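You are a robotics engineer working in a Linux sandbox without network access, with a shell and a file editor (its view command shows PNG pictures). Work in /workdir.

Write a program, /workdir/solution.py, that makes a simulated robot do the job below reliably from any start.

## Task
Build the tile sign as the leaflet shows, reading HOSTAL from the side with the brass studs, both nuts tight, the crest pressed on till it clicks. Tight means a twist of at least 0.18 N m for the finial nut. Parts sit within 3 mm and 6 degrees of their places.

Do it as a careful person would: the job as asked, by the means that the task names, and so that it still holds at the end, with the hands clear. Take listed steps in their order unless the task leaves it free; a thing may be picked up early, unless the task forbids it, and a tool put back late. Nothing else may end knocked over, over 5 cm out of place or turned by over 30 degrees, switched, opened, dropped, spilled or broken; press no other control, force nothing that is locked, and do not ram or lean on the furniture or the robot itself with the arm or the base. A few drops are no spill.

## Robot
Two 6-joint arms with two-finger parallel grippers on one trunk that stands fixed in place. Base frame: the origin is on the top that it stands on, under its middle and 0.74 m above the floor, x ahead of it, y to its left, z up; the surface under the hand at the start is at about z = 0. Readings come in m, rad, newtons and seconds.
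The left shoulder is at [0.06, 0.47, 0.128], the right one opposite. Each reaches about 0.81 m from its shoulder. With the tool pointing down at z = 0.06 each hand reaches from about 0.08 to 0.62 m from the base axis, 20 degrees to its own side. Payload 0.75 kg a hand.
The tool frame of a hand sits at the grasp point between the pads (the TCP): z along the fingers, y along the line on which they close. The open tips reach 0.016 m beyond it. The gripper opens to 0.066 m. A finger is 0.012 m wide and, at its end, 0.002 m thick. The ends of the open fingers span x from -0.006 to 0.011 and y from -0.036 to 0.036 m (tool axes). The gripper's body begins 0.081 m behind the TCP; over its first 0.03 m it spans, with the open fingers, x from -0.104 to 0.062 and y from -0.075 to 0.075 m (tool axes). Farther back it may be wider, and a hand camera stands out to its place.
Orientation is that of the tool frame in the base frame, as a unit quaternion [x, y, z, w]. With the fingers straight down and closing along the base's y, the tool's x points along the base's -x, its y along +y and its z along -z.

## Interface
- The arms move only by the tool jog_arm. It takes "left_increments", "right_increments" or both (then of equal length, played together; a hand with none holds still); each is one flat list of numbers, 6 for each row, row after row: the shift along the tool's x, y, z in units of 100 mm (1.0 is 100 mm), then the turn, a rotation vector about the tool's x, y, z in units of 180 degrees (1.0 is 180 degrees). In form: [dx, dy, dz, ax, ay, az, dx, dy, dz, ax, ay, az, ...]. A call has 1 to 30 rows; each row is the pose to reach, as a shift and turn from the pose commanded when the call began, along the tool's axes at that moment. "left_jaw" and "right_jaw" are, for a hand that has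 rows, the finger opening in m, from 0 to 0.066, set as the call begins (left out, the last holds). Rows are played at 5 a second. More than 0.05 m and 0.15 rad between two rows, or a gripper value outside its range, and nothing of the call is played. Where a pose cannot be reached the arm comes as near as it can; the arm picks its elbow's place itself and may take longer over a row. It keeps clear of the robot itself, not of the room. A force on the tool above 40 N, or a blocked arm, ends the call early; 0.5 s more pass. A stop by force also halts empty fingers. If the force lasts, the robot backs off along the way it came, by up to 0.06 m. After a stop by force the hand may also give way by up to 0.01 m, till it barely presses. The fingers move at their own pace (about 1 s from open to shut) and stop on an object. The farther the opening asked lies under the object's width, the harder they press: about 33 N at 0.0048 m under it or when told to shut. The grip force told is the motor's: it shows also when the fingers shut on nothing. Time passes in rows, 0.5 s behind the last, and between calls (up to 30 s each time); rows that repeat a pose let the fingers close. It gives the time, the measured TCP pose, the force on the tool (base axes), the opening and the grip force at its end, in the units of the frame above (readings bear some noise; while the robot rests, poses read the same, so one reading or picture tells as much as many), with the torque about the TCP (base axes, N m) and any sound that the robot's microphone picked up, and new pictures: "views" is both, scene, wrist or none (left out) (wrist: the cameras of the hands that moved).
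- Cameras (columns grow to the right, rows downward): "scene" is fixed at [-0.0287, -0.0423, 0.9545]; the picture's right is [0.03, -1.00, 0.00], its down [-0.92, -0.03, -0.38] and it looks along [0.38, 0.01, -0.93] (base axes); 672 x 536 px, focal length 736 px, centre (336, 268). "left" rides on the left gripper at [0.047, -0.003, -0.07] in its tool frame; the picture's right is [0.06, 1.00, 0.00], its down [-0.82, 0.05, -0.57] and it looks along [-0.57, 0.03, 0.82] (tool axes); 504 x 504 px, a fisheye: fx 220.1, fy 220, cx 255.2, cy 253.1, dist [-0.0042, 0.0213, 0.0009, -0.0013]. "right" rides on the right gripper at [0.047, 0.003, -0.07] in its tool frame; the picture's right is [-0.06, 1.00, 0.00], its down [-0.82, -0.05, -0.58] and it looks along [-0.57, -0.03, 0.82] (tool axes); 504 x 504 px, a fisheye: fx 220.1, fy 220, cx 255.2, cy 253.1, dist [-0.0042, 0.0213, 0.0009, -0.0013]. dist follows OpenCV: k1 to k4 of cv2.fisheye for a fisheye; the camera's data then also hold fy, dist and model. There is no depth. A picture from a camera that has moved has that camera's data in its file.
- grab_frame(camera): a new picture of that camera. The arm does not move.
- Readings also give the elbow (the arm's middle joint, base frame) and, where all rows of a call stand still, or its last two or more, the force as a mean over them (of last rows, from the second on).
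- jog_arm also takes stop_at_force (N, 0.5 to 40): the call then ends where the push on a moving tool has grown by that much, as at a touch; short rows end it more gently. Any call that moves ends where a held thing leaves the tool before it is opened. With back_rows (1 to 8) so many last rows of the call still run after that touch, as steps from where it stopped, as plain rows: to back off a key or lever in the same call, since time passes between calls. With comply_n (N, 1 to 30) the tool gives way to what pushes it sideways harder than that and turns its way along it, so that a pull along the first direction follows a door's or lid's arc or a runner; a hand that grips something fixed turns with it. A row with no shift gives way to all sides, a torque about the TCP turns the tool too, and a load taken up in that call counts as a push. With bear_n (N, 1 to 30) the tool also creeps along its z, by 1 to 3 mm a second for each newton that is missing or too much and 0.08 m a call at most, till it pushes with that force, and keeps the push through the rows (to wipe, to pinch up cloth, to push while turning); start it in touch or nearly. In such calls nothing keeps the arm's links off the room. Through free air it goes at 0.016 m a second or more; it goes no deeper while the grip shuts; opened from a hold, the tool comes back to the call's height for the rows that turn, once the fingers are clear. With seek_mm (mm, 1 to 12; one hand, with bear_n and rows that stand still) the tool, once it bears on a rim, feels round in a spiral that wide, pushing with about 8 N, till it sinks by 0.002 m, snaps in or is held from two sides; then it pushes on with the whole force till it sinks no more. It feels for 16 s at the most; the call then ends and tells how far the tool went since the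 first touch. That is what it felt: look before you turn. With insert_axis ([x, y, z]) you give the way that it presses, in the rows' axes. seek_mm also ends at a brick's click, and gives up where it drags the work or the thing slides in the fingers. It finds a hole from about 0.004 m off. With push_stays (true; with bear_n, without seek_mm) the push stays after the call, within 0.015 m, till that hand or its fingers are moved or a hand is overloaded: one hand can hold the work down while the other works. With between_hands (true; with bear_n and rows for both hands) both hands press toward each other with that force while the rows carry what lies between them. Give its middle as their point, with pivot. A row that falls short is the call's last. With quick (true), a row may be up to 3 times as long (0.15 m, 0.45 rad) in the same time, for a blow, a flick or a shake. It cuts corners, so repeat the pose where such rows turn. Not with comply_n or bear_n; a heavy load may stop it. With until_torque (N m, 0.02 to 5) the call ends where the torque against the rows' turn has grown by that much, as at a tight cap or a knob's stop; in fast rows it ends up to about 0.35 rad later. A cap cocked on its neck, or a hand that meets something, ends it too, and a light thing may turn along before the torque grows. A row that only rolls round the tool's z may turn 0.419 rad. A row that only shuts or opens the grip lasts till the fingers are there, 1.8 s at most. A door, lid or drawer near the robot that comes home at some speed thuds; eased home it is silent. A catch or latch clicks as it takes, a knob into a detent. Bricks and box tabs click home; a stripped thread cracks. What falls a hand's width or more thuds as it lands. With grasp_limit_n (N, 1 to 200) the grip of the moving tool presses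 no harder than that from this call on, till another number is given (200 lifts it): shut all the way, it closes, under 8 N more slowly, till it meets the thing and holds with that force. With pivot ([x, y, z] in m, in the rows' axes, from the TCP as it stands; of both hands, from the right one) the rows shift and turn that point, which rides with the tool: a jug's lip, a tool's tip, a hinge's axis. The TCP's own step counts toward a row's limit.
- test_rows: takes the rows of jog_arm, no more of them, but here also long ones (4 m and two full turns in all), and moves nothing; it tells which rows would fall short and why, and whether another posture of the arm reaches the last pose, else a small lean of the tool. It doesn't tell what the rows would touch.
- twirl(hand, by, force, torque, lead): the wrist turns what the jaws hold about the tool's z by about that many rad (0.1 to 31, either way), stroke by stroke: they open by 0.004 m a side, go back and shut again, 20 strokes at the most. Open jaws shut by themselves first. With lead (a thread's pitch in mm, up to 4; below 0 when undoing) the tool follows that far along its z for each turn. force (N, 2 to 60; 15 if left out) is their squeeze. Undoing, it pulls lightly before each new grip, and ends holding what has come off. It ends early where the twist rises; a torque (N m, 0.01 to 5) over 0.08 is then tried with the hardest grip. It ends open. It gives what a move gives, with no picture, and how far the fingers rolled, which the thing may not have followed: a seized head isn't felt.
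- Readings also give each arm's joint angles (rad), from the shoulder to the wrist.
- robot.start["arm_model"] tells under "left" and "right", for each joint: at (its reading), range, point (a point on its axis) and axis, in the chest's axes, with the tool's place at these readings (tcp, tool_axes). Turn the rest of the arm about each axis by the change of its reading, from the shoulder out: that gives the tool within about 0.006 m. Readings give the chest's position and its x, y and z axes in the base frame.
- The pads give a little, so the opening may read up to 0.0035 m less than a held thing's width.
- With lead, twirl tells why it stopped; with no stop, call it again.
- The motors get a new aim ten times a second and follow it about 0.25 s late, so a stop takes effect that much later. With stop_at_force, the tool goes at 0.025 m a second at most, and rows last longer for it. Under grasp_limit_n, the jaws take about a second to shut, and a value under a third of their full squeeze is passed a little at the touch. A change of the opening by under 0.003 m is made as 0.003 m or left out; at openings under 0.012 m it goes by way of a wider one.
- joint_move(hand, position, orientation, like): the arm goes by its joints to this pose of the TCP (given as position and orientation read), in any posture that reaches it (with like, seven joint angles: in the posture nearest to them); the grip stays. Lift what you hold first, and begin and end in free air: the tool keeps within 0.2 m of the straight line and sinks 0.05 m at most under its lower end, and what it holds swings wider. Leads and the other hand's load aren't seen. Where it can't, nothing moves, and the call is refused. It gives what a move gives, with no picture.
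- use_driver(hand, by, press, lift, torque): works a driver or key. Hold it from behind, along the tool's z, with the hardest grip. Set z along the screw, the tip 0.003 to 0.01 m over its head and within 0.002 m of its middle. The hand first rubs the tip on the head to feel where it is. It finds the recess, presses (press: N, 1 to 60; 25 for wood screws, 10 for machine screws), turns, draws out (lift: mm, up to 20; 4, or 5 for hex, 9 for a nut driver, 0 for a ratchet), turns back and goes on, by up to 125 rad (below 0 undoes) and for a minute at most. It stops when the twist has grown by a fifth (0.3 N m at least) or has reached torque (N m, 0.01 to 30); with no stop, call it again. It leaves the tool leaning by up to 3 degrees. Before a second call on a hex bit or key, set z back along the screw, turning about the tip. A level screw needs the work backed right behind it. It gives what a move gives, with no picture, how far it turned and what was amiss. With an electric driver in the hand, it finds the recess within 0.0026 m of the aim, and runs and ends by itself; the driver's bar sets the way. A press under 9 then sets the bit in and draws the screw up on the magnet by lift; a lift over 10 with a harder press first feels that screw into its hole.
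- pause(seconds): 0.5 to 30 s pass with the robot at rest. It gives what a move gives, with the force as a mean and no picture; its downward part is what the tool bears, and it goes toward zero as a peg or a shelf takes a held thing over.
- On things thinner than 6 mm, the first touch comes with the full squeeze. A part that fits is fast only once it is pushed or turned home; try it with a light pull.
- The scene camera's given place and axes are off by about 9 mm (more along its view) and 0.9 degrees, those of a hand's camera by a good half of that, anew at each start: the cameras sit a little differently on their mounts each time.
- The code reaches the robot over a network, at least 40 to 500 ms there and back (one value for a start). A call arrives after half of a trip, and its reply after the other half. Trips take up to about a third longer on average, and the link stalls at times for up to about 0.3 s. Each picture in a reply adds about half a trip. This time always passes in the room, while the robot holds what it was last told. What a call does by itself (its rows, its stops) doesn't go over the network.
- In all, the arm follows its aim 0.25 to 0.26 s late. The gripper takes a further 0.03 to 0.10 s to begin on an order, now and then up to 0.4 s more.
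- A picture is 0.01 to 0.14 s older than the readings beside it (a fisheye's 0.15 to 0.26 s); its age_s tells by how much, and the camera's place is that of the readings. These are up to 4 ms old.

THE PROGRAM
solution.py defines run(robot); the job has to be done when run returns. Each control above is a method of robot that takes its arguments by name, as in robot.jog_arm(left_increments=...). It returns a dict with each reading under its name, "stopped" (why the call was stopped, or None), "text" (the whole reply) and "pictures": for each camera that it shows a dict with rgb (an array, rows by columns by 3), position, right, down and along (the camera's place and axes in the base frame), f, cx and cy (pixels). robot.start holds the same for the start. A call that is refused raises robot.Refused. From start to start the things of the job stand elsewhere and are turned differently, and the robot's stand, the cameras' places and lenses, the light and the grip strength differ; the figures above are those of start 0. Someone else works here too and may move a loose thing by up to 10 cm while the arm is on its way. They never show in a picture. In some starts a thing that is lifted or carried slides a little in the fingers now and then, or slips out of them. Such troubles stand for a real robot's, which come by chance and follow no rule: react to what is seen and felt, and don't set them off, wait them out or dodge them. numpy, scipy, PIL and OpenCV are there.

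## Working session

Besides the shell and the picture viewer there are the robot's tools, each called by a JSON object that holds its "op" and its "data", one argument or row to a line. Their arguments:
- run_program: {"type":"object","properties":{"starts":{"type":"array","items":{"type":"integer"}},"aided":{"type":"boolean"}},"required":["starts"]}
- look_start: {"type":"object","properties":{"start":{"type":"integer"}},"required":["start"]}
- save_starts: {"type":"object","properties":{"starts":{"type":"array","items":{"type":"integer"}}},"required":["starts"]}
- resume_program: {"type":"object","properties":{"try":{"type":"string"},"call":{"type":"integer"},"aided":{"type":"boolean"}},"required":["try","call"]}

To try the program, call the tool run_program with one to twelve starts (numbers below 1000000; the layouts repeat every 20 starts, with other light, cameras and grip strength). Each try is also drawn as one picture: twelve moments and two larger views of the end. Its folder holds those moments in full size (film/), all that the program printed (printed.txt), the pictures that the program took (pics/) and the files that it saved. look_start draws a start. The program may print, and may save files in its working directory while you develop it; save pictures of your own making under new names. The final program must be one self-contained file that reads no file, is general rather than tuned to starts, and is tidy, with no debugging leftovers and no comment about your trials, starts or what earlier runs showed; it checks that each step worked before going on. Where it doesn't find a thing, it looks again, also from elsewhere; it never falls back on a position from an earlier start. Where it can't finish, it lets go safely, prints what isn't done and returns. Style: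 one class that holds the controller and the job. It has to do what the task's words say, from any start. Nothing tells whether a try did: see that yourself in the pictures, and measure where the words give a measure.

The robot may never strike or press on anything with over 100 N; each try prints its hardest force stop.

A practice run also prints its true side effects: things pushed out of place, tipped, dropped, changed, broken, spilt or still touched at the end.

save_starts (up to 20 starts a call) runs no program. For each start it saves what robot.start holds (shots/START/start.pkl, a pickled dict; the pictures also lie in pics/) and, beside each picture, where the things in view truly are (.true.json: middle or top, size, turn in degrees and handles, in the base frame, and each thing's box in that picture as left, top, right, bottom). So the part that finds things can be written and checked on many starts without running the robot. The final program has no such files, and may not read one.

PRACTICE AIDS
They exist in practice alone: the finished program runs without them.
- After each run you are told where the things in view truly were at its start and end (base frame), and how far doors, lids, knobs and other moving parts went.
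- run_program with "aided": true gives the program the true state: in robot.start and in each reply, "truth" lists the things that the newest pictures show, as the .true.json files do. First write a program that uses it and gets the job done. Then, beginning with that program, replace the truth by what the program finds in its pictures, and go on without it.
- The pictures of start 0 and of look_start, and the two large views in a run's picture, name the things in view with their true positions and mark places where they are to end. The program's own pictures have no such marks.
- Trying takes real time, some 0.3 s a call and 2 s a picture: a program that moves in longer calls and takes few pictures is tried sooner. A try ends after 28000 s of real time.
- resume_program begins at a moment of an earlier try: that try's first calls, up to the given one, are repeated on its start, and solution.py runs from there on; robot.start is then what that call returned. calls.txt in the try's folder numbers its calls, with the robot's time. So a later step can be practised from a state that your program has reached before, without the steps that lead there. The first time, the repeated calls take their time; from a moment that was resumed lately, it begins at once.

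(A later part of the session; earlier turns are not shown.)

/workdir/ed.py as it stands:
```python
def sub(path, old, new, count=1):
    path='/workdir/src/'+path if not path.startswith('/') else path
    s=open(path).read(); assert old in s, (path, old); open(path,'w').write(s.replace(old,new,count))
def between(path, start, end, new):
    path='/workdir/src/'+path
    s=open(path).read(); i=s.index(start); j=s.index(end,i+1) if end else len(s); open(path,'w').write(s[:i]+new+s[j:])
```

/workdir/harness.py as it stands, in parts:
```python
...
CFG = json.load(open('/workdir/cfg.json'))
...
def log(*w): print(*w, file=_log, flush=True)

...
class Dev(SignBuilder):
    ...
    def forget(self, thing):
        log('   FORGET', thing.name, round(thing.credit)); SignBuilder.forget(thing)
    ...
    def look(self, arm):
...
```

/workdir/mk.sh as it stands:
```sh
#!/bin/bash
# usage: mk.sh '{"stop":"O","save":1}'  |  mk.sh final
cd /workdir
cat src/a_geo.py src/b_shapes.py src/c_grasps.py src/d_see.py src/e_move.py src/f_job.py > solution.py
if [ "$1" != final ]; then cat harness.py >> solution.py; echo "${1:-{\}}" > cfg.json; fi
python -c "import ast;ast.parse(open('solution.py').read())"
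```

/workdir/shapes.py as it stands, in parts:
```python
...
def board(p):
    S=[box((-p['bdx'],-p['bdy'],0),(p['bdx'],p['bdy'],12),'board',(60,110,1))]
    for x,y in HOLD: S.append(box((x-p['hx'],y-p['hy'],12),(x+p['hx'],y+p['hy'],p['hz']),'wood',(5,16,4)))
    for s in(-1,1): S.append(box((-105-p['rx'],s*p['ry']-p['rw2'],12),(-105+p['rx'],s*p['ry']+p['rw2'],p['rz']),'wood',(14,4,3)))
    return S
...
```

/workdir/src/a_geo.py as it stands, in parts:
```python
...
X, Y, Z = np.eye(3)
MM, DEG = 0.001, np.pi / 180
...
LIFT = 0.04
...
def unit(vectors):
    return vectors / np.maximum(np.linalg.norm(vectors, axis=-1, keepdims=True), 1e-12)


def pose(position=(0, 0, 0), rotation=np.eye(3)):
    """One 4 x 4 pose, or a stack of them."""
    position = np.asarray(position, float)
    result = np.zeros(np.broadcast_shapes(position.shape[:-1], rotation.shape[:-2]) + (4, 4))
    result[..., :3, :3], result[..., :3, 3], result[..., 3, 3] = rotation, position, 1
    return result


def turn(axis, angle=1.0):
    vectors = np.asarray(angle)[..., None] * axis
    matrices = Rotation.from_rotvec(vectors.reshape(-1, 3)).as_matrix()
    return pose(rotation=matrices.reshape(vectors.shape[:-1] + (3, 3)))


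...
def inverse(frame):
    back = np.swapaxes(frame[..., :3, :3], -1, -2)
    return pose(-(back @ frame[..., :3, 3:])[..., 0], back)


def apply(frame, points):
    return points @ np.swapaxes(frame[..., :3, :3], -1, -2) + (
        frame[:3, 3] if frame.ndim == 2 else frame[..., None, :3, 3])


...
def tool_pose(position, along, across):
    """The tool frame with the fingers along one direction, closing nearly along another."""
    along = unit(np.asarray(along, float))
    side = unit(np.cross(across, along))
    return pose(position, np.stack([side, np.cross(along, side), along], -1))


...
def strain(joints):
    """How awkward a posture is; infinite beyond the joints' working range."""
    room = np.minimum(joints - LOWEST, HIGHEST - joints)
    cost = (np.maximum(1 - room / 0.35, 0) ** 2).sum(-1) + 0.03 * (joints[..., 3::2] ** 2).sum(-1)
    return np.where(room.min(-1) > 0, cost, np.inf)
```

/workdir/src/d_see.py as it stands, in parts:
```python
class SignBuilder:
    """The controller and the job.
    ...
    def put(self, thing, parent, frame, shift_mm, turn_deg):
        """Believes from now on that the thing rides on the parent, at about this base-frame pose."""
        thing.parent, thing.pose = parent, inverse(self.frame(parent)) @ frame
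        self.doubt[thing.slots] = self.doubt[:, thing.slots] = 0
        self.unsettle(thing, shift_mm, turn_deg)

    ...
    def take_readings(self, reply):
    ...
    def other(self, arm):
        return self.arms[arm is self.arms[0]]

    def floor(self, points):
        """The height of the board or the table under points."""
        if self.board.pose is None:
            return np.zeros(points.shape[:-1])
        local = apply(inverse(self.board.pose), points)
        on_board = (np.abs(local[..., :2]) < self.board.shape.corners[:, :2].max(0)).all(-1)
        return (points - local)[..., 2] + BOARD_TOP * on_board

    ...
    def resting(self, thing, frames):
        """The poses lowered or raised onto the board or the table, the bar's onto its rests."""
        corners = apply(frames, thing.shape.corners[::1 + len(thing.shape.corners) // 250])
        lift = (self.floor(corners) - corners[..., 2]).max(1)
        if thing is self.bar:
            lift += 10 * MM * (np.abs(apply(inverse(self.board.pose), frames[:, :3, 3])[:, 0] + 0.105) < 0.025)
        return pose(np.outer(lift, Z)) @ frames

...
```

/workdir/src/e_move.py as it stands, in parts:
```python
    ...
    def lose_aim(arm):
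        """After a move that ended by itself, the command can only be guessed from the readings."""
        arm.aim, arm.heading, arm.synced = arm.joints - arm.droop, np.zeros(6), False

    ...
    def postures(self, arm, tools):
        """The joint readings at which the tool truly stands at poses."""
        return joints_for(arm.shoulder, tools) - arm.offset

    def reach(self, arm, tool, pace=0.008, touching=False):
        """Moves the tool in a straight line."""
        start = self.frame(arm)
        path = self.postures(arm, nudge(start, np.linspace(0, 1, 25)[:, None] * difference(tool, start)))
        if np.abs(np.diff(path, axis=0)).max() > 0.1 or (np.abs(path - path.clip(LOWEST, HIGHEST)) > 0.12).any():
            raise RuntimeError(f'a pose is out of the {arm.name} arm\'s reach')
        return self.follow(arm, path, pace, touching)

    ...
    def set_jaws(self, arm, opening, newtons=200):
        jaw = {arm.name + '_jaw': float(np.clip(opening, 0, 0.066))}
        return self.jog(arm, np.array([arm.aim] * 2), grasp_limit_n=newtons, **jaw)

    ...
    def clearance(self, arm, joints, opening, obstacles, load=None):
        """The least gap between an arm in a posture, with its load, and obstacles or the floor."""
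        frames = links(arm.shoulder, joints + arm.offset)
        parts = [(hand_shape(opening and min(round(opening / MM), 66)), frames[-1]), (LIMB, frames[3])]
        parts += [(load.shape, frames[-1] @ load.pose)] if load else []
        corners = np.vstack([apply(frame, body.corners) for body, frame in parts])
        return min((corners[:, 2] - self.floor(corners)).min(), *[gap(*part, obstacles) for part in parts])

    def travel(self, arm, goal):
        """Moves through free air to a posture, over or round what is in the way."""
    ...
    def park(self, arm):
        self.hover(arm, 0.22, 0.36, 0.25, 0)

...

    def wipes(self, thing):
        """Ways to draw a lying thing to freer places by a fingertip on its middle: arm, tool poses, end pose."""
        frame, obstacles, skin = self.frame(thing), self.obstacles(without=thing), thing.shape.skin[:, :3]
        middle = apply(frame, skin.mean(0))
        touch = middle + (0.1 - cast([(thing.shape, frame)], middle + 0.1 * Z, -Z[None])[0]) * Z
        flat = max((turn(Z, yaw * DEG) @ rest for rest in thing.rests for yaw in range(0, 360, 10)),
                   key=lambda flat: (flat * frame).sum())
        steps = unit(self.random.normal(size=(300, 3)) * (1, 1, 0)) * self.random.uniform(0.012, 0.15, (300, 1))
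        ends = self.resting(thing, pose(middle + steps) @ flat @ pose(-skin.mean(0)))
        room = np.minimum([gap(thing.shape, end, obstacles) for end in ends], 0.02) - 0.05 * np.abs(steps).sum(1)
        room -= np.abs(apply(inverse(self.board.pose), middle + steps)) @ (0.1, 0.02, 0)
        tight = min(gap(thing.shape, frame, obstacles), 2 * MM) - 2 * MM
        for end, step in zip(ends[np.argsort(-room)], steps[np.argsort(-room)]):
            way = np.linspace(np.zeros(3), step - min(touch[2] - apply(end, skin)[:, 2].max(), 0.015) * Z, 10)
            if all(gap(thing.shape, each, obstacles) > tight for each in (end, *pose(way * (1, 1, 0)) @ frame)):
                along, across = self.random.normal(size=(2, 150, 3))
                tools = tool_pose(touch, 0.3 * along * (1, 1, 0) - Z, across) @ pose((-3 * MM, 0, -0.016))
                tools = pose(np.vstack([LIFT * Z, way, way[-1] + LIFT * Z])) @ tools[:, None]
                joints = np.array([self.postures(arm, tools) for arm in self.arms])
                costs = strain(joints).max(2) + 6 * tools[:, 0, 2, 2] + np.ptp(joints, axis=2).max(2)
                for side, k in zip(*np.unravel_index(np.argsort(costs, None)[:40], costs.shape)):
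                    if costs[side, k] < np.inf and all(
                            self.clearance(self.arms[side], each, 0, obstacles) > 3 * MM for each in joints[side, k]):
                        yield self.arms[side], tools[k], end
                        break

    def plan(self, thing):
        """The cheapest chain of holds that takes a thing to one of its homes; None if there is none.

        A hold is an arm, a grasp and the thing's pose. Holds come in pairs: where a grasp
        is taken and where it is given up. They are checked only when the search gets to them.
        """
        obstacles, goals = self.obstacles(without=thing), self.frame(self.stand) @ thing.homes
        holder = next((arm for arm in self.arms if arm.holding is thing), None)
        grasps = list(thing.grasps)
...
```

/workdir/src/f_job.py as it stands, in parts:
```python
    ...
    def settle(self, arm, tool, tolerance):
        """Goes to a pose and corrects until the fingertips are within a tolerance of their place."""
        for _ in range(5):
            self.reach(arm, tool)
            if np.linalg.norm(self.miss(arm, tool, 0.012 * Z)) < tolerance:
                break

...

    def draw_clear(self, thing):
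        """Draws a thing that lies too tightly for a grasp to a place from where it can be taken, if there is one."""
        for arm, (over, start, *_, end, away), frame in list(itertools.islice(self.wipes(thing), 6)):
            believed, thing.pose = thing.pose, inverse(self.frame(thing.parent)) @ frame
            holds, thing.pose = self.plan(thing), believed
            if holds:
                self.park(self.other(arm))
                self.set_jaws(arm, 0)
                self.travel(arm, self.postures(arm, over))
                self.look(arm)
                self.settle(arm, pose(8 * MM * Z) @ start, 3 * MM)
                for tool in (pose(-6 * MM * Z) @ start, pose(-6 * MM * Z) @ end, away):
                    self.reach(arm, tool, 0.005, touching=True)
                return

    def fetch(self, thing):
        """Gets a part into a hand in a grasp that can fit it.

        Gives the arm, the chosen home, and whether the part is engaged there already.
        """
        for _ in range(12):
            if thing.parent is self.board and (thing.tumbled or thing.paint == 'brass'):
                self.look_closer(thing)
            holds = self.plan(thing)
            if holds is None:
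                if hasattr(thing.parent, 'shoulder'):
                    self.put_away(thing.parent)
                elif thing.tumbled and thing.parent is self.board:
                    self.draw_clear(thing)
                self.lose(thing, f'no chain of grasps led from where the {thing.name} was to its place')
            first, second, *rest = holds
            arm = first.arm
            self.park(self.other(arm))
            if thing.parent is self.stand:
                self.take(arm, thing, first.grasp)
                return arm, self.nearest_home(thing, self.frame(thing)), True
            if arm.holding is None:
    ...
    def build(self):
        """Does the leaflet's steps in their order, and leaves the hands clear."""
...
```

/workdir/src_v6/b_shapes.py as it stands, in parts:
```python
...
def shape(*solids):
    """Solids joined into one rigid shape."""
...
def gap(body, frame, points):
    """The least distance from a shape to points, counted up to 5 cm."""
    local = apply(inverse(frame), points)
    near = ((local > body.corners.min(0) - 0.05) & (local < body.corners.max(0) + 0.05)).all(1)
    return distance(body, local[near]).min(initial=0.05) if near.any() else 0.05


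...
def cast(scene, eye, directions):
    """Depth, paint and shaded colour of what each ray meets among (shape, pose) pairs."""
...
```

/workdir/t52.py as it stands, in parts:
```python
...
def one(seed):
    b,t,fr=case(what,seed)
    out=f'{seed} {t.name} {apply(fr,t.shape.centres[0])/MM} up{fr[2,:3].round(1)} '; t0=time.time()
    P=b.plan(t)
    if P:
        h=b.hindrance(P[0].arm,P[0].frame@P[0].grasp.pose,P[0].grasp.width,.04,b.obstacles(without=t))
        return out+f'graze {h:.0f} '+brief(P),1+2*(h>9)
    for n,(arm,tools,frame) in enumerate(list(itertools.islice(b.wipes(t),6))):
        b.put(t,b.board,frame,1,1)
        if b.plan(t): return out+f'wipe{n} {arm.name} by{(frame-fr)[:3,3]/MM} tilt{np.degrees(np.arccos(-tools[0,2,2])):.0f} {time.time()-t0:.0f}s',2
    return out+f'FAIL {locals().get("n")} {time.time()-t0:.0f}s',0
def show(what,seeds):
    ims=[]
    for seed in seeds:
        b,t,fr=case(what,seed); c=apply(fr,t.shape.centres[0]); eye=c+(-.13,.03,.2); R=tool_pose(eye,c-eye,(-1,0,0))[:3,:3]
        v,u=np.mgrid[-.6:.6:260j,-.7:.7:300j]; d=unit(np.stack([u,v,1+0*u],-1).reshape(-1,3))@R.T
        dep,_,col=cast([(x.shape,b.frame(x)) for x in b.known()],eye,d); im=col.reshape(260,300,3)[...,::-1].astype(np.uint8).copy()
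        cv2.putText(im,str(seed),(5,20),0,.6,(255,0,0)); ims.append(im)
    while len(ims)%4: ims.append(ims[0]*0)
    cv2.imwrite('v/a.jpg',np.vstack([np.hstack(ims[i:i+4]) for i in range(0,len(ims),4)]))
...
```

```bash
cd /workdir && cat > /tmp/e.py <<'EOF'
from ed import *
between('e_move.py', '    def wipes(', '    def plan(', '''    def ways_out(self, thing):
        """Steps by which a lying thing can slide to where it lies flat and can be taken, the roomiest first."""
        frame, obstacles, middle = self.frame(thing), self.obstacles(without=thing), thing.shape.centres[0]
        flat = max((turn(Z, yaw * DEG) @ rest for rest in thing.rests for yaw in range(0, 360, 10)),
                   key=lambda flat: (flat * frame).sum())
        steps = unit(self.random.normal(size=(400, 3)) * (1, 1, 0)) * self.random.uniform(0.1, 0.39, (400, 1)) ** 2
        ends = self.resting(thing, pose(apply(frame, middle) + steps) @ flat @ pose(-middle))
        room = np.minimum([gap(thing.shape, end, obstacles) for end in ends], 0.02) - 0.05 * np.abs(steps).sum(1)
        room -= np.abs(apply(inverse(self.board.pose), ends[:, :3, 3])) @ (0.1, 0.02, 0)
        tight = min(gap(thing.shape, frame, obstacles), 2 * MM) - 2 * MM
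        free = (k for k in np.argsort(-room) if all(gap(thing.shape, each, obstacles) > tight for each in (
            ends[k], *pose(np.linspace(0 * Z, steps[k], 10)) @ frame)))
        for k in itertools.islice(free, 12):
            believed, thing.pose = thing.pose, inverse(self.board.pose) @ ends[k]
            holds, thing.pose = self.plan(thing), believed
            if holds:
                yield steps[k] + np.clip(apply(ends[k], middle) - apply(frame, middle), -0.007, 0) * 2 * Z

''')
between('f_job.py', '    def draw_clear(', '    def fetch(', '''    def wipe(self, thing, point, step):
        """Presses the shut fingers on a thing, over a point of it, and draws it along; tells whether a hand could."""
        obstacles, above = self.obstacles(without=thing), apply(self.frame(thing), point) + 0.1 * Z
        touch = above - cast([(thing.shape, self.frame(thing))], above, -Z[None])[0] * Z
        along, across = self.random.normal(size=(2, 200, 1, 3))
        way = np.vstack([LIFT * Z, np.linspace(0 * Z, step, 10), step + LIFT * Z])
        tools = pose(way) @ tool_pose(touch, 0.3 * along * (1, 1, 0) - Z, across) @ pose((-3 * MM, 0, -0.016))
        joints = np.array([self.postures(arm, tools) for arm in self.arms])
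        costs = strain(joints).max(2) + 6 * tools[:, 0, 2, 2] + np.ptp(joints, axis=2).max(2)
        for side, k in zip(*np.unravel_index(np.argsort(costs, None)[:np.isfinite(costs).sum()], costs.shape)):
            arm, (_, start, *_, end, away) = self.arms[side], tools[k]
            if all(self.clearance(arm, each, 0, obstacles) > 3 * MM for each in joints[side, k]):
                self.park(self.other(arm))
                self.set_jaws(arm, 0)
                self.travel(arm, joints[side, k, 0])
                self.look(arm)
                self.settle(arm, pose(8 * MM * Z) @ start, 3 * MM)
                for tool in (pose(-6 * MM * Z) @ start, pose(-6 * MM * Z) @ end, away):
                    self.reach(arm, tool, 0.005, touching=True)
                self.forget(thing)
                return True
        return False

    def make_room(self, thing):
        """Slides a thing that lies too tightly for a grasp into the open, or else the bar if that pens it in."""
        bar, points = self.bar, apply(self.frame(thing), thing.shape.points)
        beside_tenon = 0.025 * Y
        if any(self.wipe(thing, thing.shape.centres[0] + beside_tenon * (thing is bar), step)
               for step in self.ways_out(thing)):
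            return
        if bar is not thing and bar.pose is not None and gap(bar.shape, self.frame(bar), points) < 0.025:
            self.wipe(bar, beside_tenon, -0.017 * X)

''')
sub('f_job.py', 'self.draw_clear(thing)', 'self.make_room(thing)')
sub('/workdir/harness.py', """    def draw_clear(self, thing):
        log('   WIPE', thing.name, apply(self.frame(thing), thing.shape.centres[0]) / MM, self.frame(thing)[2, :3].round(2).tolist()); super().draw_clear(thing)
""", """    def wipe(self, thing, point, step):
        log('   WIPE', thing.name, apply(self.frame(thing), thing.shape.centres[0]) / MM, self.frame(thing)[2, :3].round(2).tolist(), step / MM); return super().wipe(thing, point, step)
""")
s=open('/workdir/t52.py').read()
i=s.index("    for n,(arm,tools,frame)"); j=s.index("def show(")
s=s[:i]+'''    log=[]
    b.park=b.set_jaws=b.travel=b.look=b.settle=b.reach=b.forget=lambda *a,**k: None
    def wipe(th,point,step):
        ok=SignBuilder.wipe(b,th,point,step); log.append(f'{th.name}{"" if ok else "?"}{(step/MM).round()}')
        if ok and th is not t: b.put(th,b.board,pose(step)@b.frame(th),1,1)
        elif ok: log.append('OK')
        return ok
    b.wipe=wipe
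    for n in range(3):
        b.make_room(t)
        if log[-1:]==['OK'] or b.plan(t): return out+f'wipe{n} {log} {time.time()-t0:.0f}s',2
    return out+f'FAIL {log} {time.time()-t0:.0f}s',0
'''+s[j:]
open('/workdir/t52.py','w').write(s)
EOF
PYTHONPATH=. python /tmp/e.py; time python t52.py tile 3 4 10 14 22 23 25 28 29 30 32 36 37 39 40 43 45 47 48 50 53 55 61 66 67 68 72 73 80 82 83 84 87 88 97 99 | grep -v "graze"
```

```text
3 H [348.756 266.98   23.424] up[-1.   0.2  0. ] FAIL ['H?[ 76.  94. -14.]', 'H?[ 85. 109. -14.]', 'H?[ 91.  80. -14.]', 'H?[ 87.  92. -14.]', 'H?[ 87.  93. -14.]', 'H?[ 85. 110. -14.]', 'H?[111.  93. -14.]', 'H?[ 99. 106. -14.]', 'H?[109. 105. -14.]'] 43s
4 L [ 384.436 -148.122   22.485] up[ 1.  -0.3  0. ] FAIL ['L?[ 54. 112. -11.]', 'L?[ 44. 103. -11.]', 'L?[ 40. 117. -11.]', 'L?[ 38. 100. -11.]', 'L?[ 36.  90. -11.]', 'L?[ 58. 121. -11.]', 'L?[ 62. 137. -10.]', 'L?[ 31.  68. -11.]', 'L?[ 34. 113. -11.]', 'L?[ 30.  76. -11.]', 'L?[ 48.  88. -11.]', 'L?[ 47. 132. -11.]', 'L?[ 48. 141. -10.]', 'L?[ 43. 112. -11.]', 'L?[ 36.  74. -11.]', 'L?[ 36.  66. -11.]', 'L?[ 32.  66. -11.]'] 53s
25 H [362.288 262.291  23.11 ] up[ 1.  -0.2 -0. ] FAIL [] 32s
28 L [ 262.526 -156.554   16.025] up[-1. -0. -0.] wipe0 ['L[-52. -58.  -0.]', 'OK'] 3s
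29 H [345.554 306.835  23.176] up[-1.   0.1 -0.1] FAIL [] 34s
30 O [ 344.828 -152.999   44.254] up[ 0.4  0.9 -0. ] wipe0 ['O[-14.  26. -14.]', 'OK'] 5s
32 H [342.137 333.823  16.096] up[ 1. -0. -0.] wipe0 ['H[ 1. 21. -0.]', 'OK'] 3s
36 O [ 371.932 -105.496   23.537] up[1.  0.3 0. ] FAIL ['O?[ 53.  32. -14.]', 'O?[ 49.  66. -14.]', 'O?[ 58.  31. -14.]', 'O?[ 57.  44. -14.]', 'O?[ 62.  37. -14.]', 'O?[ 62.  37. -14.]', 'O?[ 59.  63. -14.]', 'O?[ 44.  31. -14.]', 'O?[ 58.  91. -14.]', 'O?[ 65.  60. -14.]', 'O?[ 66.  68. -14.]', 'O?[ 53. 121. -14.]', 'O?[ 47.  29. -14.]', 'O?[ 46.  32. -14.]', 'O?[ 52.  43. -14.]', 'O?[ 53.  41. -14.]', 'O?[ 49.  68. -14.]', 'O?[ 50.  84. -14.]', 'O?[ 57.  41. -14.]', 'O?[ 46.  46. -14.]', 'O?[ 60.  34. -14.]', 'O?[ 52. 100. -14.]', 'O?[ 62.  71. -14.]', 'O?[ 61. 107. -14.]', 'O?[ 51.  39. -14.]', 'O?[ 50.  54. -14.]', 'O?[ 53.  54. -14.]', 'O?[ 48.  65. -14.]', 'O?[ 59.  37. -14.]', 'O?[ 45.  43. -14.]', 'O?[ 68.  38. -14.]', 'O?[ 66.  48. -14.]', 'O?[ 65.  64. -14.]', 'O?[ 57. 111. -14.]', 'O?[ 53. 136. -14.]', 'O?[ 75.  78. -14.]'] 67s
37 A [289.132 133.62   21.966] up[-1.  -0.2 -0. ] FAIL ['bar[-17.  -0.  -0.]', 'A?[-31. -10. -12.]'] 36s
40 A [295.792 131.958  21.921] up[-1.   0.2  0.1] FAIL ['bar[-17.  -0.  -0.]', 'A?[-29.  -7. -12.]', 'A?[-30. -10. -12.]', 'A?[-30. -20. -12.]', 'A?[-29.   9. -12.]', 'A?[-28.  -6. -12.]', 'A?[-28.   0. -12.]'] 40s
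43 T [255.114 204.729  27.857] up[-0.9 -0.5 -0. ] wipe0 ['T[  2. 105. -14.]', 'OK'] 2s
45 T [321.876 222.685  45.109] up[ 0.2  1.  -0. ] wipe0 ['T[  9.  -4. -14.]', 'OK'] 6s
48 S [361.384  17.577  53.955] up[-0.5 -0.   0.9] wipe0 ['S[103.  10. -14.]', 'OK'] 3s
53 H [383.452 240.2    21.775] up[ 1.  -0.2  0. ] FAIL ['H?[ 41. -25. -11.]', 'H?[ 41. -25. -11.]', 'H?[ 40.   2. -11.]', 'H?[ 39.  -2. -11.]', 'H?[ 40. -24. -11.]', 'H?[ 54. -42. -11.]', 'H?[ 58. -33. -11.]', 'H?[ 38. -50. -11.]', 'H?[ 38.  -0. -11.]', 'H?[ 38.   3. -11.]', 'H?[ 40. -51. -11.]', 'H?[ 61. -48. -11.]', 'H?[ 43. -24. -11.]', 'H?[ 43. -31. -11.]', 'H?[ 41. -14. -11.]', 'H?[ 42. -12. -11.]', 'H?[ 44. -48. -11.]', 'H?[ 39. -46. -11.]', 'H?[ 39.   1. -11.]', 'H?[ 51. -35. -11.]', 'H?[ 51. -37. -11.]', 'H?[ 41.  -4. -11.]', 'H?[ 58. -23. -11.]', 'H?[ 45. -50. -11.]', 'H?[ 41. -16. -11.]', 'H?[ 40. -46. -11.]', 'H?[ 43. -49. -11.]', 'H?[ 40. -13. -11.]', 'H?[ 39. -42. -11.]', 'H?[ 43. -11. -11.]', 'H?[ 52. -43. -11.]', 'H?[ 58. -33. -11.]', 'H?[ 60. -32. -11.]', 'H?[ 45. -50. -11.]', 'H?[ 37. -44. -11.]', 'H?[ 37.  -4. -11.]'] 102s
55 A [336.626 -59.931  45.12 ] up[-0.  1. -0.] wipe0 ['A[  2.  26. -14.]', 'OK'] 3s
66 L [ 329.177 -214.36    23.528] up[-1.   0.3  0. ] FAIL ['L?[-63. -96. -14.]', 'L?[-89. -50. -14.]', 'L?[-87. -59. -14.]', 'L?[-82. -86. -14.]', 'L?[-96. -17. -14.]', 'L?[-110.  -11.  -14.]', 'L?[-101.  -58.  -14.]', 'L?[-84. -91. -14.]', 'L?[-90. -88. -14.]', 'L?[-120.  -30.  -14.]', 'L?[ -72. -131.  -14.]', 'L?[-100.  -80.  -14.]', 'bar[-17.  -0.  -0.]', 'L?[ -42. -107.  -14.]', 'L?[ -42. -119.  -14.]', 'L?[ -39. -104.  -14.]', 'L?[ -30. -131.  -14.]', 'L?[-71. -90. -14.]', 'L?[-100.  -46.  -14.]', 'L?[ -64. -133.  -14.]', 'L?[-113.  -47.  -14.]', 'L?[-100.  -73.  -14.]', 'L?[-116.  -43.  -14.]',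 'L?[-53. -98. -14.]', 'L?[-86. -37. -14.]', 'L?[ -31. -124.  -14.]', 'L?[ -49. -129.  -14.]', 'L?[ -55. -129.  -14.]', 'L?[ -61. -118.  -14.]', 'L?[-85. -40. -14.]', 'L?[ -30. -105.  -14.]', 'L?[ -26. -133.  -14.]', 'L?[-120.  -19.  -14.]', 'L?[-103.  -24.  -14.]', 'L?[ -31. -103.  -14.]'] 85s
67 S [ 331.36  -315.357   24.021] up[-0.9 -0.3 -0. ] FAIL ['S?[-64. -52. -14.]', 'S?[-81. -40. -14.]', 'S?[-80. -65. -14.]', 'S?[-95. -40. -14.]', 'S?[-97. -47. -14.]', 'S?[-53. -45. -14.]', 'S?[-104.  -41.  -14.]', 'S?[-104.  -43.  -14.]', 'S?[-54. -55. -14.]', 'S?[-99. -61. -14.]', 'S?[-98. -66. -14.]', 'S?[-96. -75. -14.]', 'S?[-65. -42. -14.]', 'S?[-69. -42. -14.]', 'S?[-64. -58. -14.]', 'S?[-70. -77. -14.]', 'S?[-86. -62. -14.]', 'S?[-99. -65. -14.]', 'S?[  3.  16. -14.]', 'S?[ 22.  10. -14.]', 'S?[-45. -37. -14.]', 'S?[  0.  14. -14.]', 'S?[ 18.   8. -14.]', 'S?[ 15.   5. -14.]', 'S?[-62. -58. -14.]', 'S?[-75. -37. -14.]', 'S?[-61. -40. -14.]', 'S?[-82. -73. -14.]', 'S?[-89. -59. -14.]', 'S?[-87. -68. -14.]', 'S?[-92. -91. -14.]', 'S?[ 24.  37. -14.]', 'S?[ 20.  34. -14.]', 'S?[ 25.  15. -14.]', 'S?[  3.  15. -14.]', 'S?[ 25.  19. -14.]'] 88s
68 S [379.278  -1.892  25.715] up[ 1.  -0.1  0.2] wipe0 ['S?[ 71.  10. -14.]', 'S[ 70.  43. -14.]', 'OK'] 4s
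73 S [ 367.151 -215.226   22.741] up[ 1.  -0.3 -0. ] FAIL [] 29s
80 A [372.626 287.941  27.356] up[ 0.9  0.5 -0. ] wipe0 ['A[ 74. -39. -14.]', 'OK'] 2s
82 L [ 400.819 -192.002   21.83 ] up[-1.   0.2 -0. ] FAIL ['L?[ 75.  83. -12.]', 'L?[ 64.  40. -12.]', 'L?[ 63.  41. -12.]', 'L?[ 62.  31. -12.]', 'L?[ 84.  38. -12.]', 'L?[ 60.  68. -12.]', 'L?[ 71.  30. -12.]', 'L?[ 70.  53. -12.]', 'L?[ 74.  72. -12.]', 'L?[ 78.  38. -12.]', 'L?[ 65.  31. -12.]', 'L?[ 82.  71. -12.]', 'L?[ 58.  50. -12.]', 'L?[ 56.  59. -12.]', 'L?[ 72.  59. -12.]', 'L?[ 73.  66. -12.]', 'L?[ 68.  72. -12.]', 'L?[ 79.  39. -12.]', 'L?[ 65.  80. -12.]', 'L?[ 80.  54. -12.]', 'L?[ 81.  72. -12.]', 'L?[ 61.  46. -12.]', 'L?[ 60.  63. -12.]', 'L?[ 59.  36. -12.]', 'L?[ 60.  68. -12.]'] 66s
83 O [ 375.878 -234.115   23.171] up[-1.   0.3 -0. ] FAIL ['O?[ 17.  68. -14.]', 'O?[ 17.  71. -14.]', 'O?[ 21.  74. -14.]', 'O?[ 26. 112. -14.]', 'O?[ 32. 107. -14.]', 'O?[ 35. 105. -14.]', 'O?[ 33. 146. -14.]', 'O?[ 37. 131. -14.]', 'O?[ 18. 109. -14.]', 'O?[ 46. 115. -14.]', 'O?[  3.  57. -14.]', 'O?[ 20.  80. -14.]', 'O?[ 25. 105. -14.]', 'O?[ 24. 112. -14.]', 'O?[ 12.  69. -14.]', 'O?[ 17.  93. -14.]', 'O?[ 38. 147. -14.]', 'O?[ 40. 139. -14.]', 'O?[  7.  65. -14.]', 'O?[ 17. 129. -14.]', 'O?[ 17. 102. -14.]', 'O?[ 14.  83. -14.]', 'O?[ 51. 134. -14.]', 'O?[ 21.  67. -14.]', 'O?[ 27. 110. -14.]', 'O?[ 29. 101. -14.]', 'O?[ 39. 118. -14.]', 'O?[ 13.  75. -14.]', 'O?[  5.  57. -14.]', 'O?[ 42. 118. -14.]', 'O?[ 18.  57. -14.]', 'O?[ 24.  64. -14.]', 'O?[ 22.  56. -14.]', 'O?[-14.  18. -14.]'] 102s
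84 A [267.641  22.539  25.672] up[-0.9  0.3 -0. ] wipe1 ['bar[-17.  -0.  -0.]', 'A[ -3. -15. -14.]', 'OK'] 13s
87 T [388.011  12.868  23.478] up[ 1.   0.2 -0. ] FAIL [] 31s
88 O [300.554  81.918  22.19 ] up[-1.   0.2  0. ] FAIL [] 33s
97 A [407.31   87.897  23.174] up[ 1.  -0.3 -0. ] FAIL ['A?[ 43.   1. -14.]', 'A?[ 42. -16. -14.]', 'A?[ 47. -11. -14.]', 'A?[ 41.   9. -14.]', 'A?[ 47. -23. -14.]', 'A?[ 41.   0. -14.]', 'A?[ 49. -16. -14.]', 'A?[ 48.  12. -14.]', 'A?[ 52.  -8. -14.]', 'A?[ 55.  -8. -14.]', 'A?[ 54.   6. -14.]', 'A?[ 45.  26. -14.]', 'A?[ 46.   8. -14.]', 'A?[ 43.  17. -14.]', 'A?[ 51.   4. -14.]', 'A?[ 44. -48. -14.]', 'A?[ 52. -26. -14.]', 'A?[ 46. -46. -14.]', 'A?[ 43. -52. -14.]', 'A?[ 58.  -1. -14.]', 'A?[ 40. -13. -14.]', 'A?[ 42.  40. -14.]', 'A?[ 39.   0. -14.]', 'A?[ 42.  43. -14.]', 'A?[ 45.  -9. -14.]', 'A?[ 50.  -9. -14.]', 'A?[ 41.  10. -14.]', 'A?[ 45. -39. -14.]', 'A?[ 44.  20. -14.]', 'A?[ 53. -16. -14.]', 'A?[ 42.  30. -14.]', 'A?[ 54. -19. -14.]', 'A?[ 56.   5. -14.]', 'A?[ 57.   3. -14.]', 'A?[ 57. -15. -14.]', 'A?[ 60.   2. -14.]'] 73s
99 T [335.623 121.804  23.247] up[-1.  -0.3  0. ] FAIL ['T?[  38. -126.  -14.]', 'T?[  36. -140.  -14.]', 'T?[  9. 130. -14.]'] 40s
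[17  0 10  9]
real	8m58.625s
user	16m58.169s
sys	0m4.930s
```

```bash
cd /workdir && cat > /tmp/e.py <<'EOF'
from ed import *
sub('e_move.py', "yield steps[k] + np.clip(apply(ends[k], middle) - apply(frame, middle), -0.007, 0) * 2 * Z", "yield steps[k]")
sub('f_job.py', '''        along, across = self.random.normal(size=(2, 200, 1, 3))
''', '''        lying = self.floor(touch + step) + np.ptp(thing.shape.corners, axis=0).min()
        step = step + np.clip(lying - touch[2], -0.015, 0) * Z
        along, across = self.random.normal(size=(2, 100, 1, 3))
''')
EOF
PYTHONPATH=. python /tmp/e.py; time timeout 560 python t52.py tile 3 4 25 29 36 37 40 53 66 67 68 73 82 83 84 87 88 97 99 | grep -v "graze" | cut -c1-200
```

```text
3 H [348.756 266.98   23.424] up[-1.   0.2  0. ] wipe0 ['H[76. 94. -0.]', 'OK'] 3s
4 L [ 384.436 -148.122   22.485] up[ 1.  -0.3  0. ] wipe0 ['L[ 54. 112.  -0.]', 'OK'] 3s
25 H [362.288 262.291  23.11 ] up[ 1.  -0.2 -0. ] FAIL [] 37s
29 H [345.554 306.835  23.176] up[-1.   0.1 -0.1] FAIL [] 38s
36 O [ 371.932 -105.496   23.537] up[1.  0.3 0. ] wipe0 ['O[53. 32. -0.]', 'OK'] 2s
37 A [289.132 133.62   21.966] up[-1.  -0.2 -0. ] wipe2 ['bar[-17.  -0.  -0.]', 'A[-29.  15.   0.]', 'OK'] 31s
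40 A [295.792 131.958  21.921] up[-1.   0.2  0.1] wipe1 ['bar[-17.  -0.  -0.]', 'A[-31.  16.   0.]', 'OK'] 13s
53 H [383.452 240.2    21.775] up[ 1.  -0.2  0. ] wipe0 ['H[ 41. -25.  -0.]', 'OK'] 3s
66 L [ 329.177 -214.36    23.528] up[-1.   0.3  0. ] wipe0 ['L?[-63. -96.  -0.]', 'L?[-89. -50.  -0.]', 'L?[-87. -59.   0.]', 'L?[-82. -86.   0.]', 'L[-96. -17.   0.]', 'OK'] 13s
67 S [ 331.36  -315.357   24.021] up[-0.9 -0.3 -0. ] wipe0 ['S[-64. -52.   0.]', 'OK'] 2s
68 S [379.278  -1.892  25.715] up[ 1.  -0.1  0.2] wipe0 ['S[71. 10. -0.]', 'OK'] 2s
73 S [ 367.151 -215.226   22.741] up[ 1.  -0.3 -0. ] FAIL [] 32s
82 L [ 400.819 -192.002   21.83 ] up[-1.   0.2 -0. ] wipe0 ['L[75. 83. -0.]', 'OK'] 2s
83 O [ 375.878 -234.115   23.171] up[-1.   0.3 -0. ] wipe0 ['O[17. 68.  0.]', 'OK'] 2s
84 A [267.641  22.539  25.672] up[-0.9  0.3 -0. ] wipe1 ['bar[-17.  -0.  -0.]', 'A[-2. 15.  0.]', 'OK'] 13s
87 T [388.011  12.868  23.478] up[ 1.   0.2 -0. ] FAIL [] 34s
88 O [300.554  81.918  22.19 ] up[-1.   0.2  0. ] FAIL [] 33s
97 A [407.31   87.897  23.174] up[ 1.  -0.3 -0. ] wipe0 ['A[43.  1.  0.]', 'OK'] 2s
99 T [335.623 121.804  23.247] up[-1.  -0.3  0. ] wipe0 ['T[  38. -126.    0.]', 'OK'] 3s
[ 5  0 14]
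real	2m28.664s
user	4m41.756s
sys	0m1.926s
```

```bash
cd /workdir && sed -i 's/gap(bar.shape, self.frame(bar), points) < 0.025/gap(bar.shape, self.frame(bar), points) < 0.04/' src/f_job.py && python t52.py tile 88 87 | cut -c1-200; ./mk.sh '{"save":1,"stop":"L","resume":"043_start313/ck_A.pkl","drops":{"313":{"A":1.84}}}'
```

```text
88 O [300.554  81.918  22.19 ] up[-1.   0.2  0. ] wipe1 ['bar[-17.  -0.  -0.]', 'O[-35.  -6.   0.]', 'OK'] 14s
87 T [388.011  12.868  23.478] up[ 1.   0.2 -0. ] FAIL [] 32s
[1 0 1]
```

{"op": "resume_program", "data": {
  "try": "043_start313",
  "call": 552
}}

```text
start 313: the program ran to its end; ended at 1352 s after 126 calls; force stops 0; side effects: ts t was dropped, not set down; ts h was dropped, not set down; ts a was dropped, not set down; ts o was dropped, not set down; picture: runs/044_start313/film.png
truly, at the start (base frame, m): sign stand middle [0.364, 0.029, 0.067], turned -90.0 degrees; blue letter tile middle [0.361, 0.369, 0.05], turned -90.0 degrees; yellow letter tile middle [0.415, -0.225, 0.05], turned -90.0 degrees; green letter tile middle [0.366, -0.311, 0.05], turned -90.0 degrees; orange letter tile middle [0.312, 0.284, 0.05], turned -90.0 degrees; red letter tile middle [0.412, 0.285, 0.05], turned -90.0 degrees; purple letter tile middle [0.315, -0.226, 0.05], turned -90.0 degrees; top bar middle [0.254, 0.029, 0.032], turned -90.0 degrees; finial nut middle [0.407, 0.446, 0.027], turned -156.0 degrees; finial nut middle [0.167, 0.017, 0.011], turned 72.0 degrees; flower crest middle [0.487, -0.099, 0.022], turned -167.0 degrees; beige work board middle [0.359, 0.029, 0.013], turned -90.0 degrees; tile sign leaflet middle [0.64, 0.05, 0.133], turned -90.0 degrees
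truly, at the end (base frame, m): sign stand middle [0.364, 0.029, 0.067], turned -90.0 degrees; blue letter tile middle [0.363, 0.17, 0.066], turned -89.0 degrees; yellow letter tile middle [0.363, 0.113, 0.066], turned -90.0 degrees; green letter tile middle [0.364, 0.057, 0.066], turned -90.0 degrees; orange letter tile middle [0.364, 0.001, 0.066], turned -89.0 degrees; red letter tile middle [0.365, -0.054, 0.066], turned -90.0 degrees; purple letter tile middle [0.315, -0.226, 0.05], turned -90.0 degrees; top bar middle [0.253, 0.029, 0.032], turned -90.0 degrees; finial nut middle [0.407, 0.446, 0.027], turned -156.0 degrees; finial nut middle [0.167, 0.017, 0.011], turned 72.0 degrees; flower crest middle [0.487, -0.099, 0.022], turned -167.0 degrees; beige work board middle [0.359, 0.029, 0.013], turned -90.0 degrees; tile sign leaflet middle [0.64, 0.05, 0.133], turned -90.0 degrees
A: the A slipped out of the fingers
calls 678 looks 180 real 153
```

```bash
cd /workdir && cat > p_lost.py <<'EOF'
b.take_readings(b.robot.start)
for arm in b.arms: b.lose_aim(arm); b.doubt[arm.slots, arm.slots] += 0.01 ** 2
t = [t for t in b.things if t.name == CFG['lost']][0]
b.forget(t)
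b.build()
EOF
./mk.sh '{"save":0,"stop":"first nut","resume":"043_start313/ck_A.pkl","probe":"p_lost.py","lost":"A"}'
```

```text
(no output)
```

{"op": "resume_program", "data": {
  "try": "043_start313",
  "call": 695
}}

```text
start 313: the program ran to its end; ended at 2176 s after 379 calls; force stops 0; side effects: ts t was dropped, not set down; ts h was dropped, not set down; ts a was dropped, not set down; ts o was dropped, not set down; picture: runs/045_start313/film.png
truly, at the start (base frame, m): sign stand middle [0.364, 0.029, 0.067], turned -90.0 degrees; blue letter tile middle [0.361, 0.369, 0.05], turned -90.0 degrees; yellow letter tile middle [0.415, -0.225, 0.05], turned -90.0 degrees; green letter tile middle [0.366, -0.311, 0.05], turned -90.0 degrees; orange letter tile middle [0.312, 0.284, 0.05], turned -90.0 degrees; red letter tile middle [0.412, 0.285, 0.05], turned -90.0 degrees; purple letter tile middle [0.315, -0.226, 0.05], turned -90.0 degrees; top bar middle [0.254, 0.029, 0.032], turned -90.0 degrees; finial nut middle [0.407, 0.446, 0.027], turned -156.0 degrees; finial nut middle [0.167, 0.017, 0.011], turned 72.0 degrees; flower crest middle [0.487, -0.099, 0.022], turned -167.0 degrees; beige work board middle [0.359, 0.029, 0.013], turned -90.0 degrees; tile sign leaflet middle [0.64, 0.05, 0.133], turned -90.0 degrees
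truly, at the end (base frame, m): sign stand middle [0.364, 0.03, 0.067], turned -90.0 degrees; blue letter tile middle [0.363, 0.17, 0.066], turned -89.0 degrees; yellow letter tile middle [0.363, 0.113, 0.066], turned -91.0 degrees; green letter tile middle [0.364, 0.057, 0.066], turned -90.0 degrees; orange letter tile middle [0.364, 0.002, 0.066], turned -89.0 degrees; red letter tile middle [0.304, -0.022, 0.016], turned -180.0 degrees; purple letter tile middle [0.315, -0.226, 0.05], turned -90.0 degrees; top bar middle [0.25, 0.029, 0.032], turned -90.0 degrees; finial nut middle [0.407, 0.446, 0.027], turned -156.0 degrees; finial nut middle [0.167, 0.017, 0.011], turned 72.0 degrees; flower crest middle [0.487, -0.099, 0.022], turned -167.0 degrees; beige work board middle [0.359, 0.03, 0.013], turned -90.0 degrees
A: no chain of grasps led from where the A was to its place
A: no chain of grasps led from where the A was to its place
A: no chain of grasps led from where the A was to its place
A: no chain of grasps led from where the A was to its place
A: no chain of grasps led from where the A was to its place
A: no chain of grasps led from where the A was to its place
A: no chain of grasps led from where the A was to its place
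A: no chain of grasps led from where the A was to its place
A: no chain of grasps led from where the A was to its place
Stopped, as the A could not be fitted. Not fitted: A, L, bar, first nut, second nut, crest.
calls 931 looks 272 real 492
```

```bash
cd /workdir; ls; wc -l src/*.py; grep -n -i "wipe\|chain\|make_room" runs/045_start313/log.txt | head -60
```

```text
ba.py
ba0.pkl
ba2.py
brief.sh
cams0.pkl
cams14.pkl
cfg.json
devlib.py
ed.py
eng.py
final_042.py
forces.py
geo.py
harness.py
light.npy
log.txt
mk.sh
off.py
p_cal.py
p_crest1.py
p_crest2.py
p_fric.py
p_lost.py
p_nut1.py
p_nut2.py
p_nut3.py
paints.pkl
pics
probe1.py
runs
shapes.py
sheet.py
shots
show.sh
solution.py
src
src_v1
src_v2
src_v3
src_v4
src_v5
src_v6
start0
stats.py
studs.pkl
supp.py
t1.py
t10.py
t11.py
t12.py
t13.py
t14.py
t15.py
t16.py
t17.py
t18.py
t19.py
t2.py
t20.py
t21.py
t22.py
t23.py
t24.py
t25.py
t26.py
t27.py
t28.py
t29.py
t3.py
t30.py
t31.py
t32.py
t33.py
t34.py
t35.py
t36.py
t37.py
t38.py
t39.py
t4.py
t40.py
t41.py
t42.py
t43.py
t44.py
t45.py
t46.py
t47.py
t48.py
t49.py
t5.py
t50.py
t51.py
t52.py
t6.py
t7.py
t8.py
t9.py
tight.py
v
wander.py
zoom.py
zs.py
   158 src/a_geo.py
   288 src/b_shapes.py
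    55 src/c_grasps.py
   620 src/d_see.py
   298 src/e_move.py
   498 src/f_job.py
  1917 total
36:   WIPE A [307.6 -27.5  14.3] [1.0, -0.01, -0.04] [140.7  44.8   0. ]
45:   WIPE A [307.6 -27.5  14.3] [1.0, -0.01, -0.04] [134.   71.1  -0. ]
49:   WIPE bar [254.7  28.   24.2] [0.01, -0.0, 1.0] [-17.  -0.  -0.]
59:!! A: no chain of grasps led from where the A was to its place
110:   WIPE A [307.5 -27.3  14.5] [1.0, -0.01, -0.03] [-8.2  9.3 -0. ]
121:!! A: no chain of grasps led from where the A was to its place
159:   WIPE A [307.6 -26.1  15.2] [1.0, -0.01, -0.01] [143.1  21.   -0. ]
171:   WIPE bar [253.6  28.1  24.6] [-0.06, 0.0, -1.0] [-17.  -0.  -0.]
183:!! A: no chain of grasps led from where the A was to its place
241:   WIPE bar [252.9  28.5  24.5] [0.04, 0.0, 1.0] [-17.  -0.  -0.]
251:!! A: no chain of grasps led from where the A was to its place
297:   WIPE A [307.7 -26.1  14.9] [1.0, -0.0, 0.03] [144.4  19.3  -0. ]
307:   WIPE A [307.7 -26.1  14.9] [1.0, -0.0, 0.03] [-10.2   7.   -0. ]
318:!! A: no chain of grasps led from where the A was to its place
356:   WIPE A [307.6 -24.8  14.9] [1.0, 0.0, 0.02] [142.2  23.1  -0. ]
359:   WIPE A [307.6 -24.8  14.9] [1.0, 0.0, 0.02] [-10.    9.1   0. ]
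369:!! A: no chain of grasps led from where the A was to its place
409:   WIPE A [307.7 -23.8  15.2] [1.0, 0.0, 0.02] [-10.    3.4   0. ]
419:!! A: no chain of grasps led from where the A was to its place
457:   WIPE A [307.4 -23.4  15.5] [1.0, -0.0, -0.02] [138.4  14.4   0. ]
464:   WIPE A [307.4 -23.4  15.5] [1.0, -0.0, -0.02] [-9.2 12.8 -0. ]
475:!! A: no chain of grasps led from where the A was to its place
520:   WIPE A [307.5 -21.4  15.5] [1.0, 0.0, -0.02] [-9.3 -7.2  0. ]
532:!! A: no chain of grasps led from where the A was to its place
```

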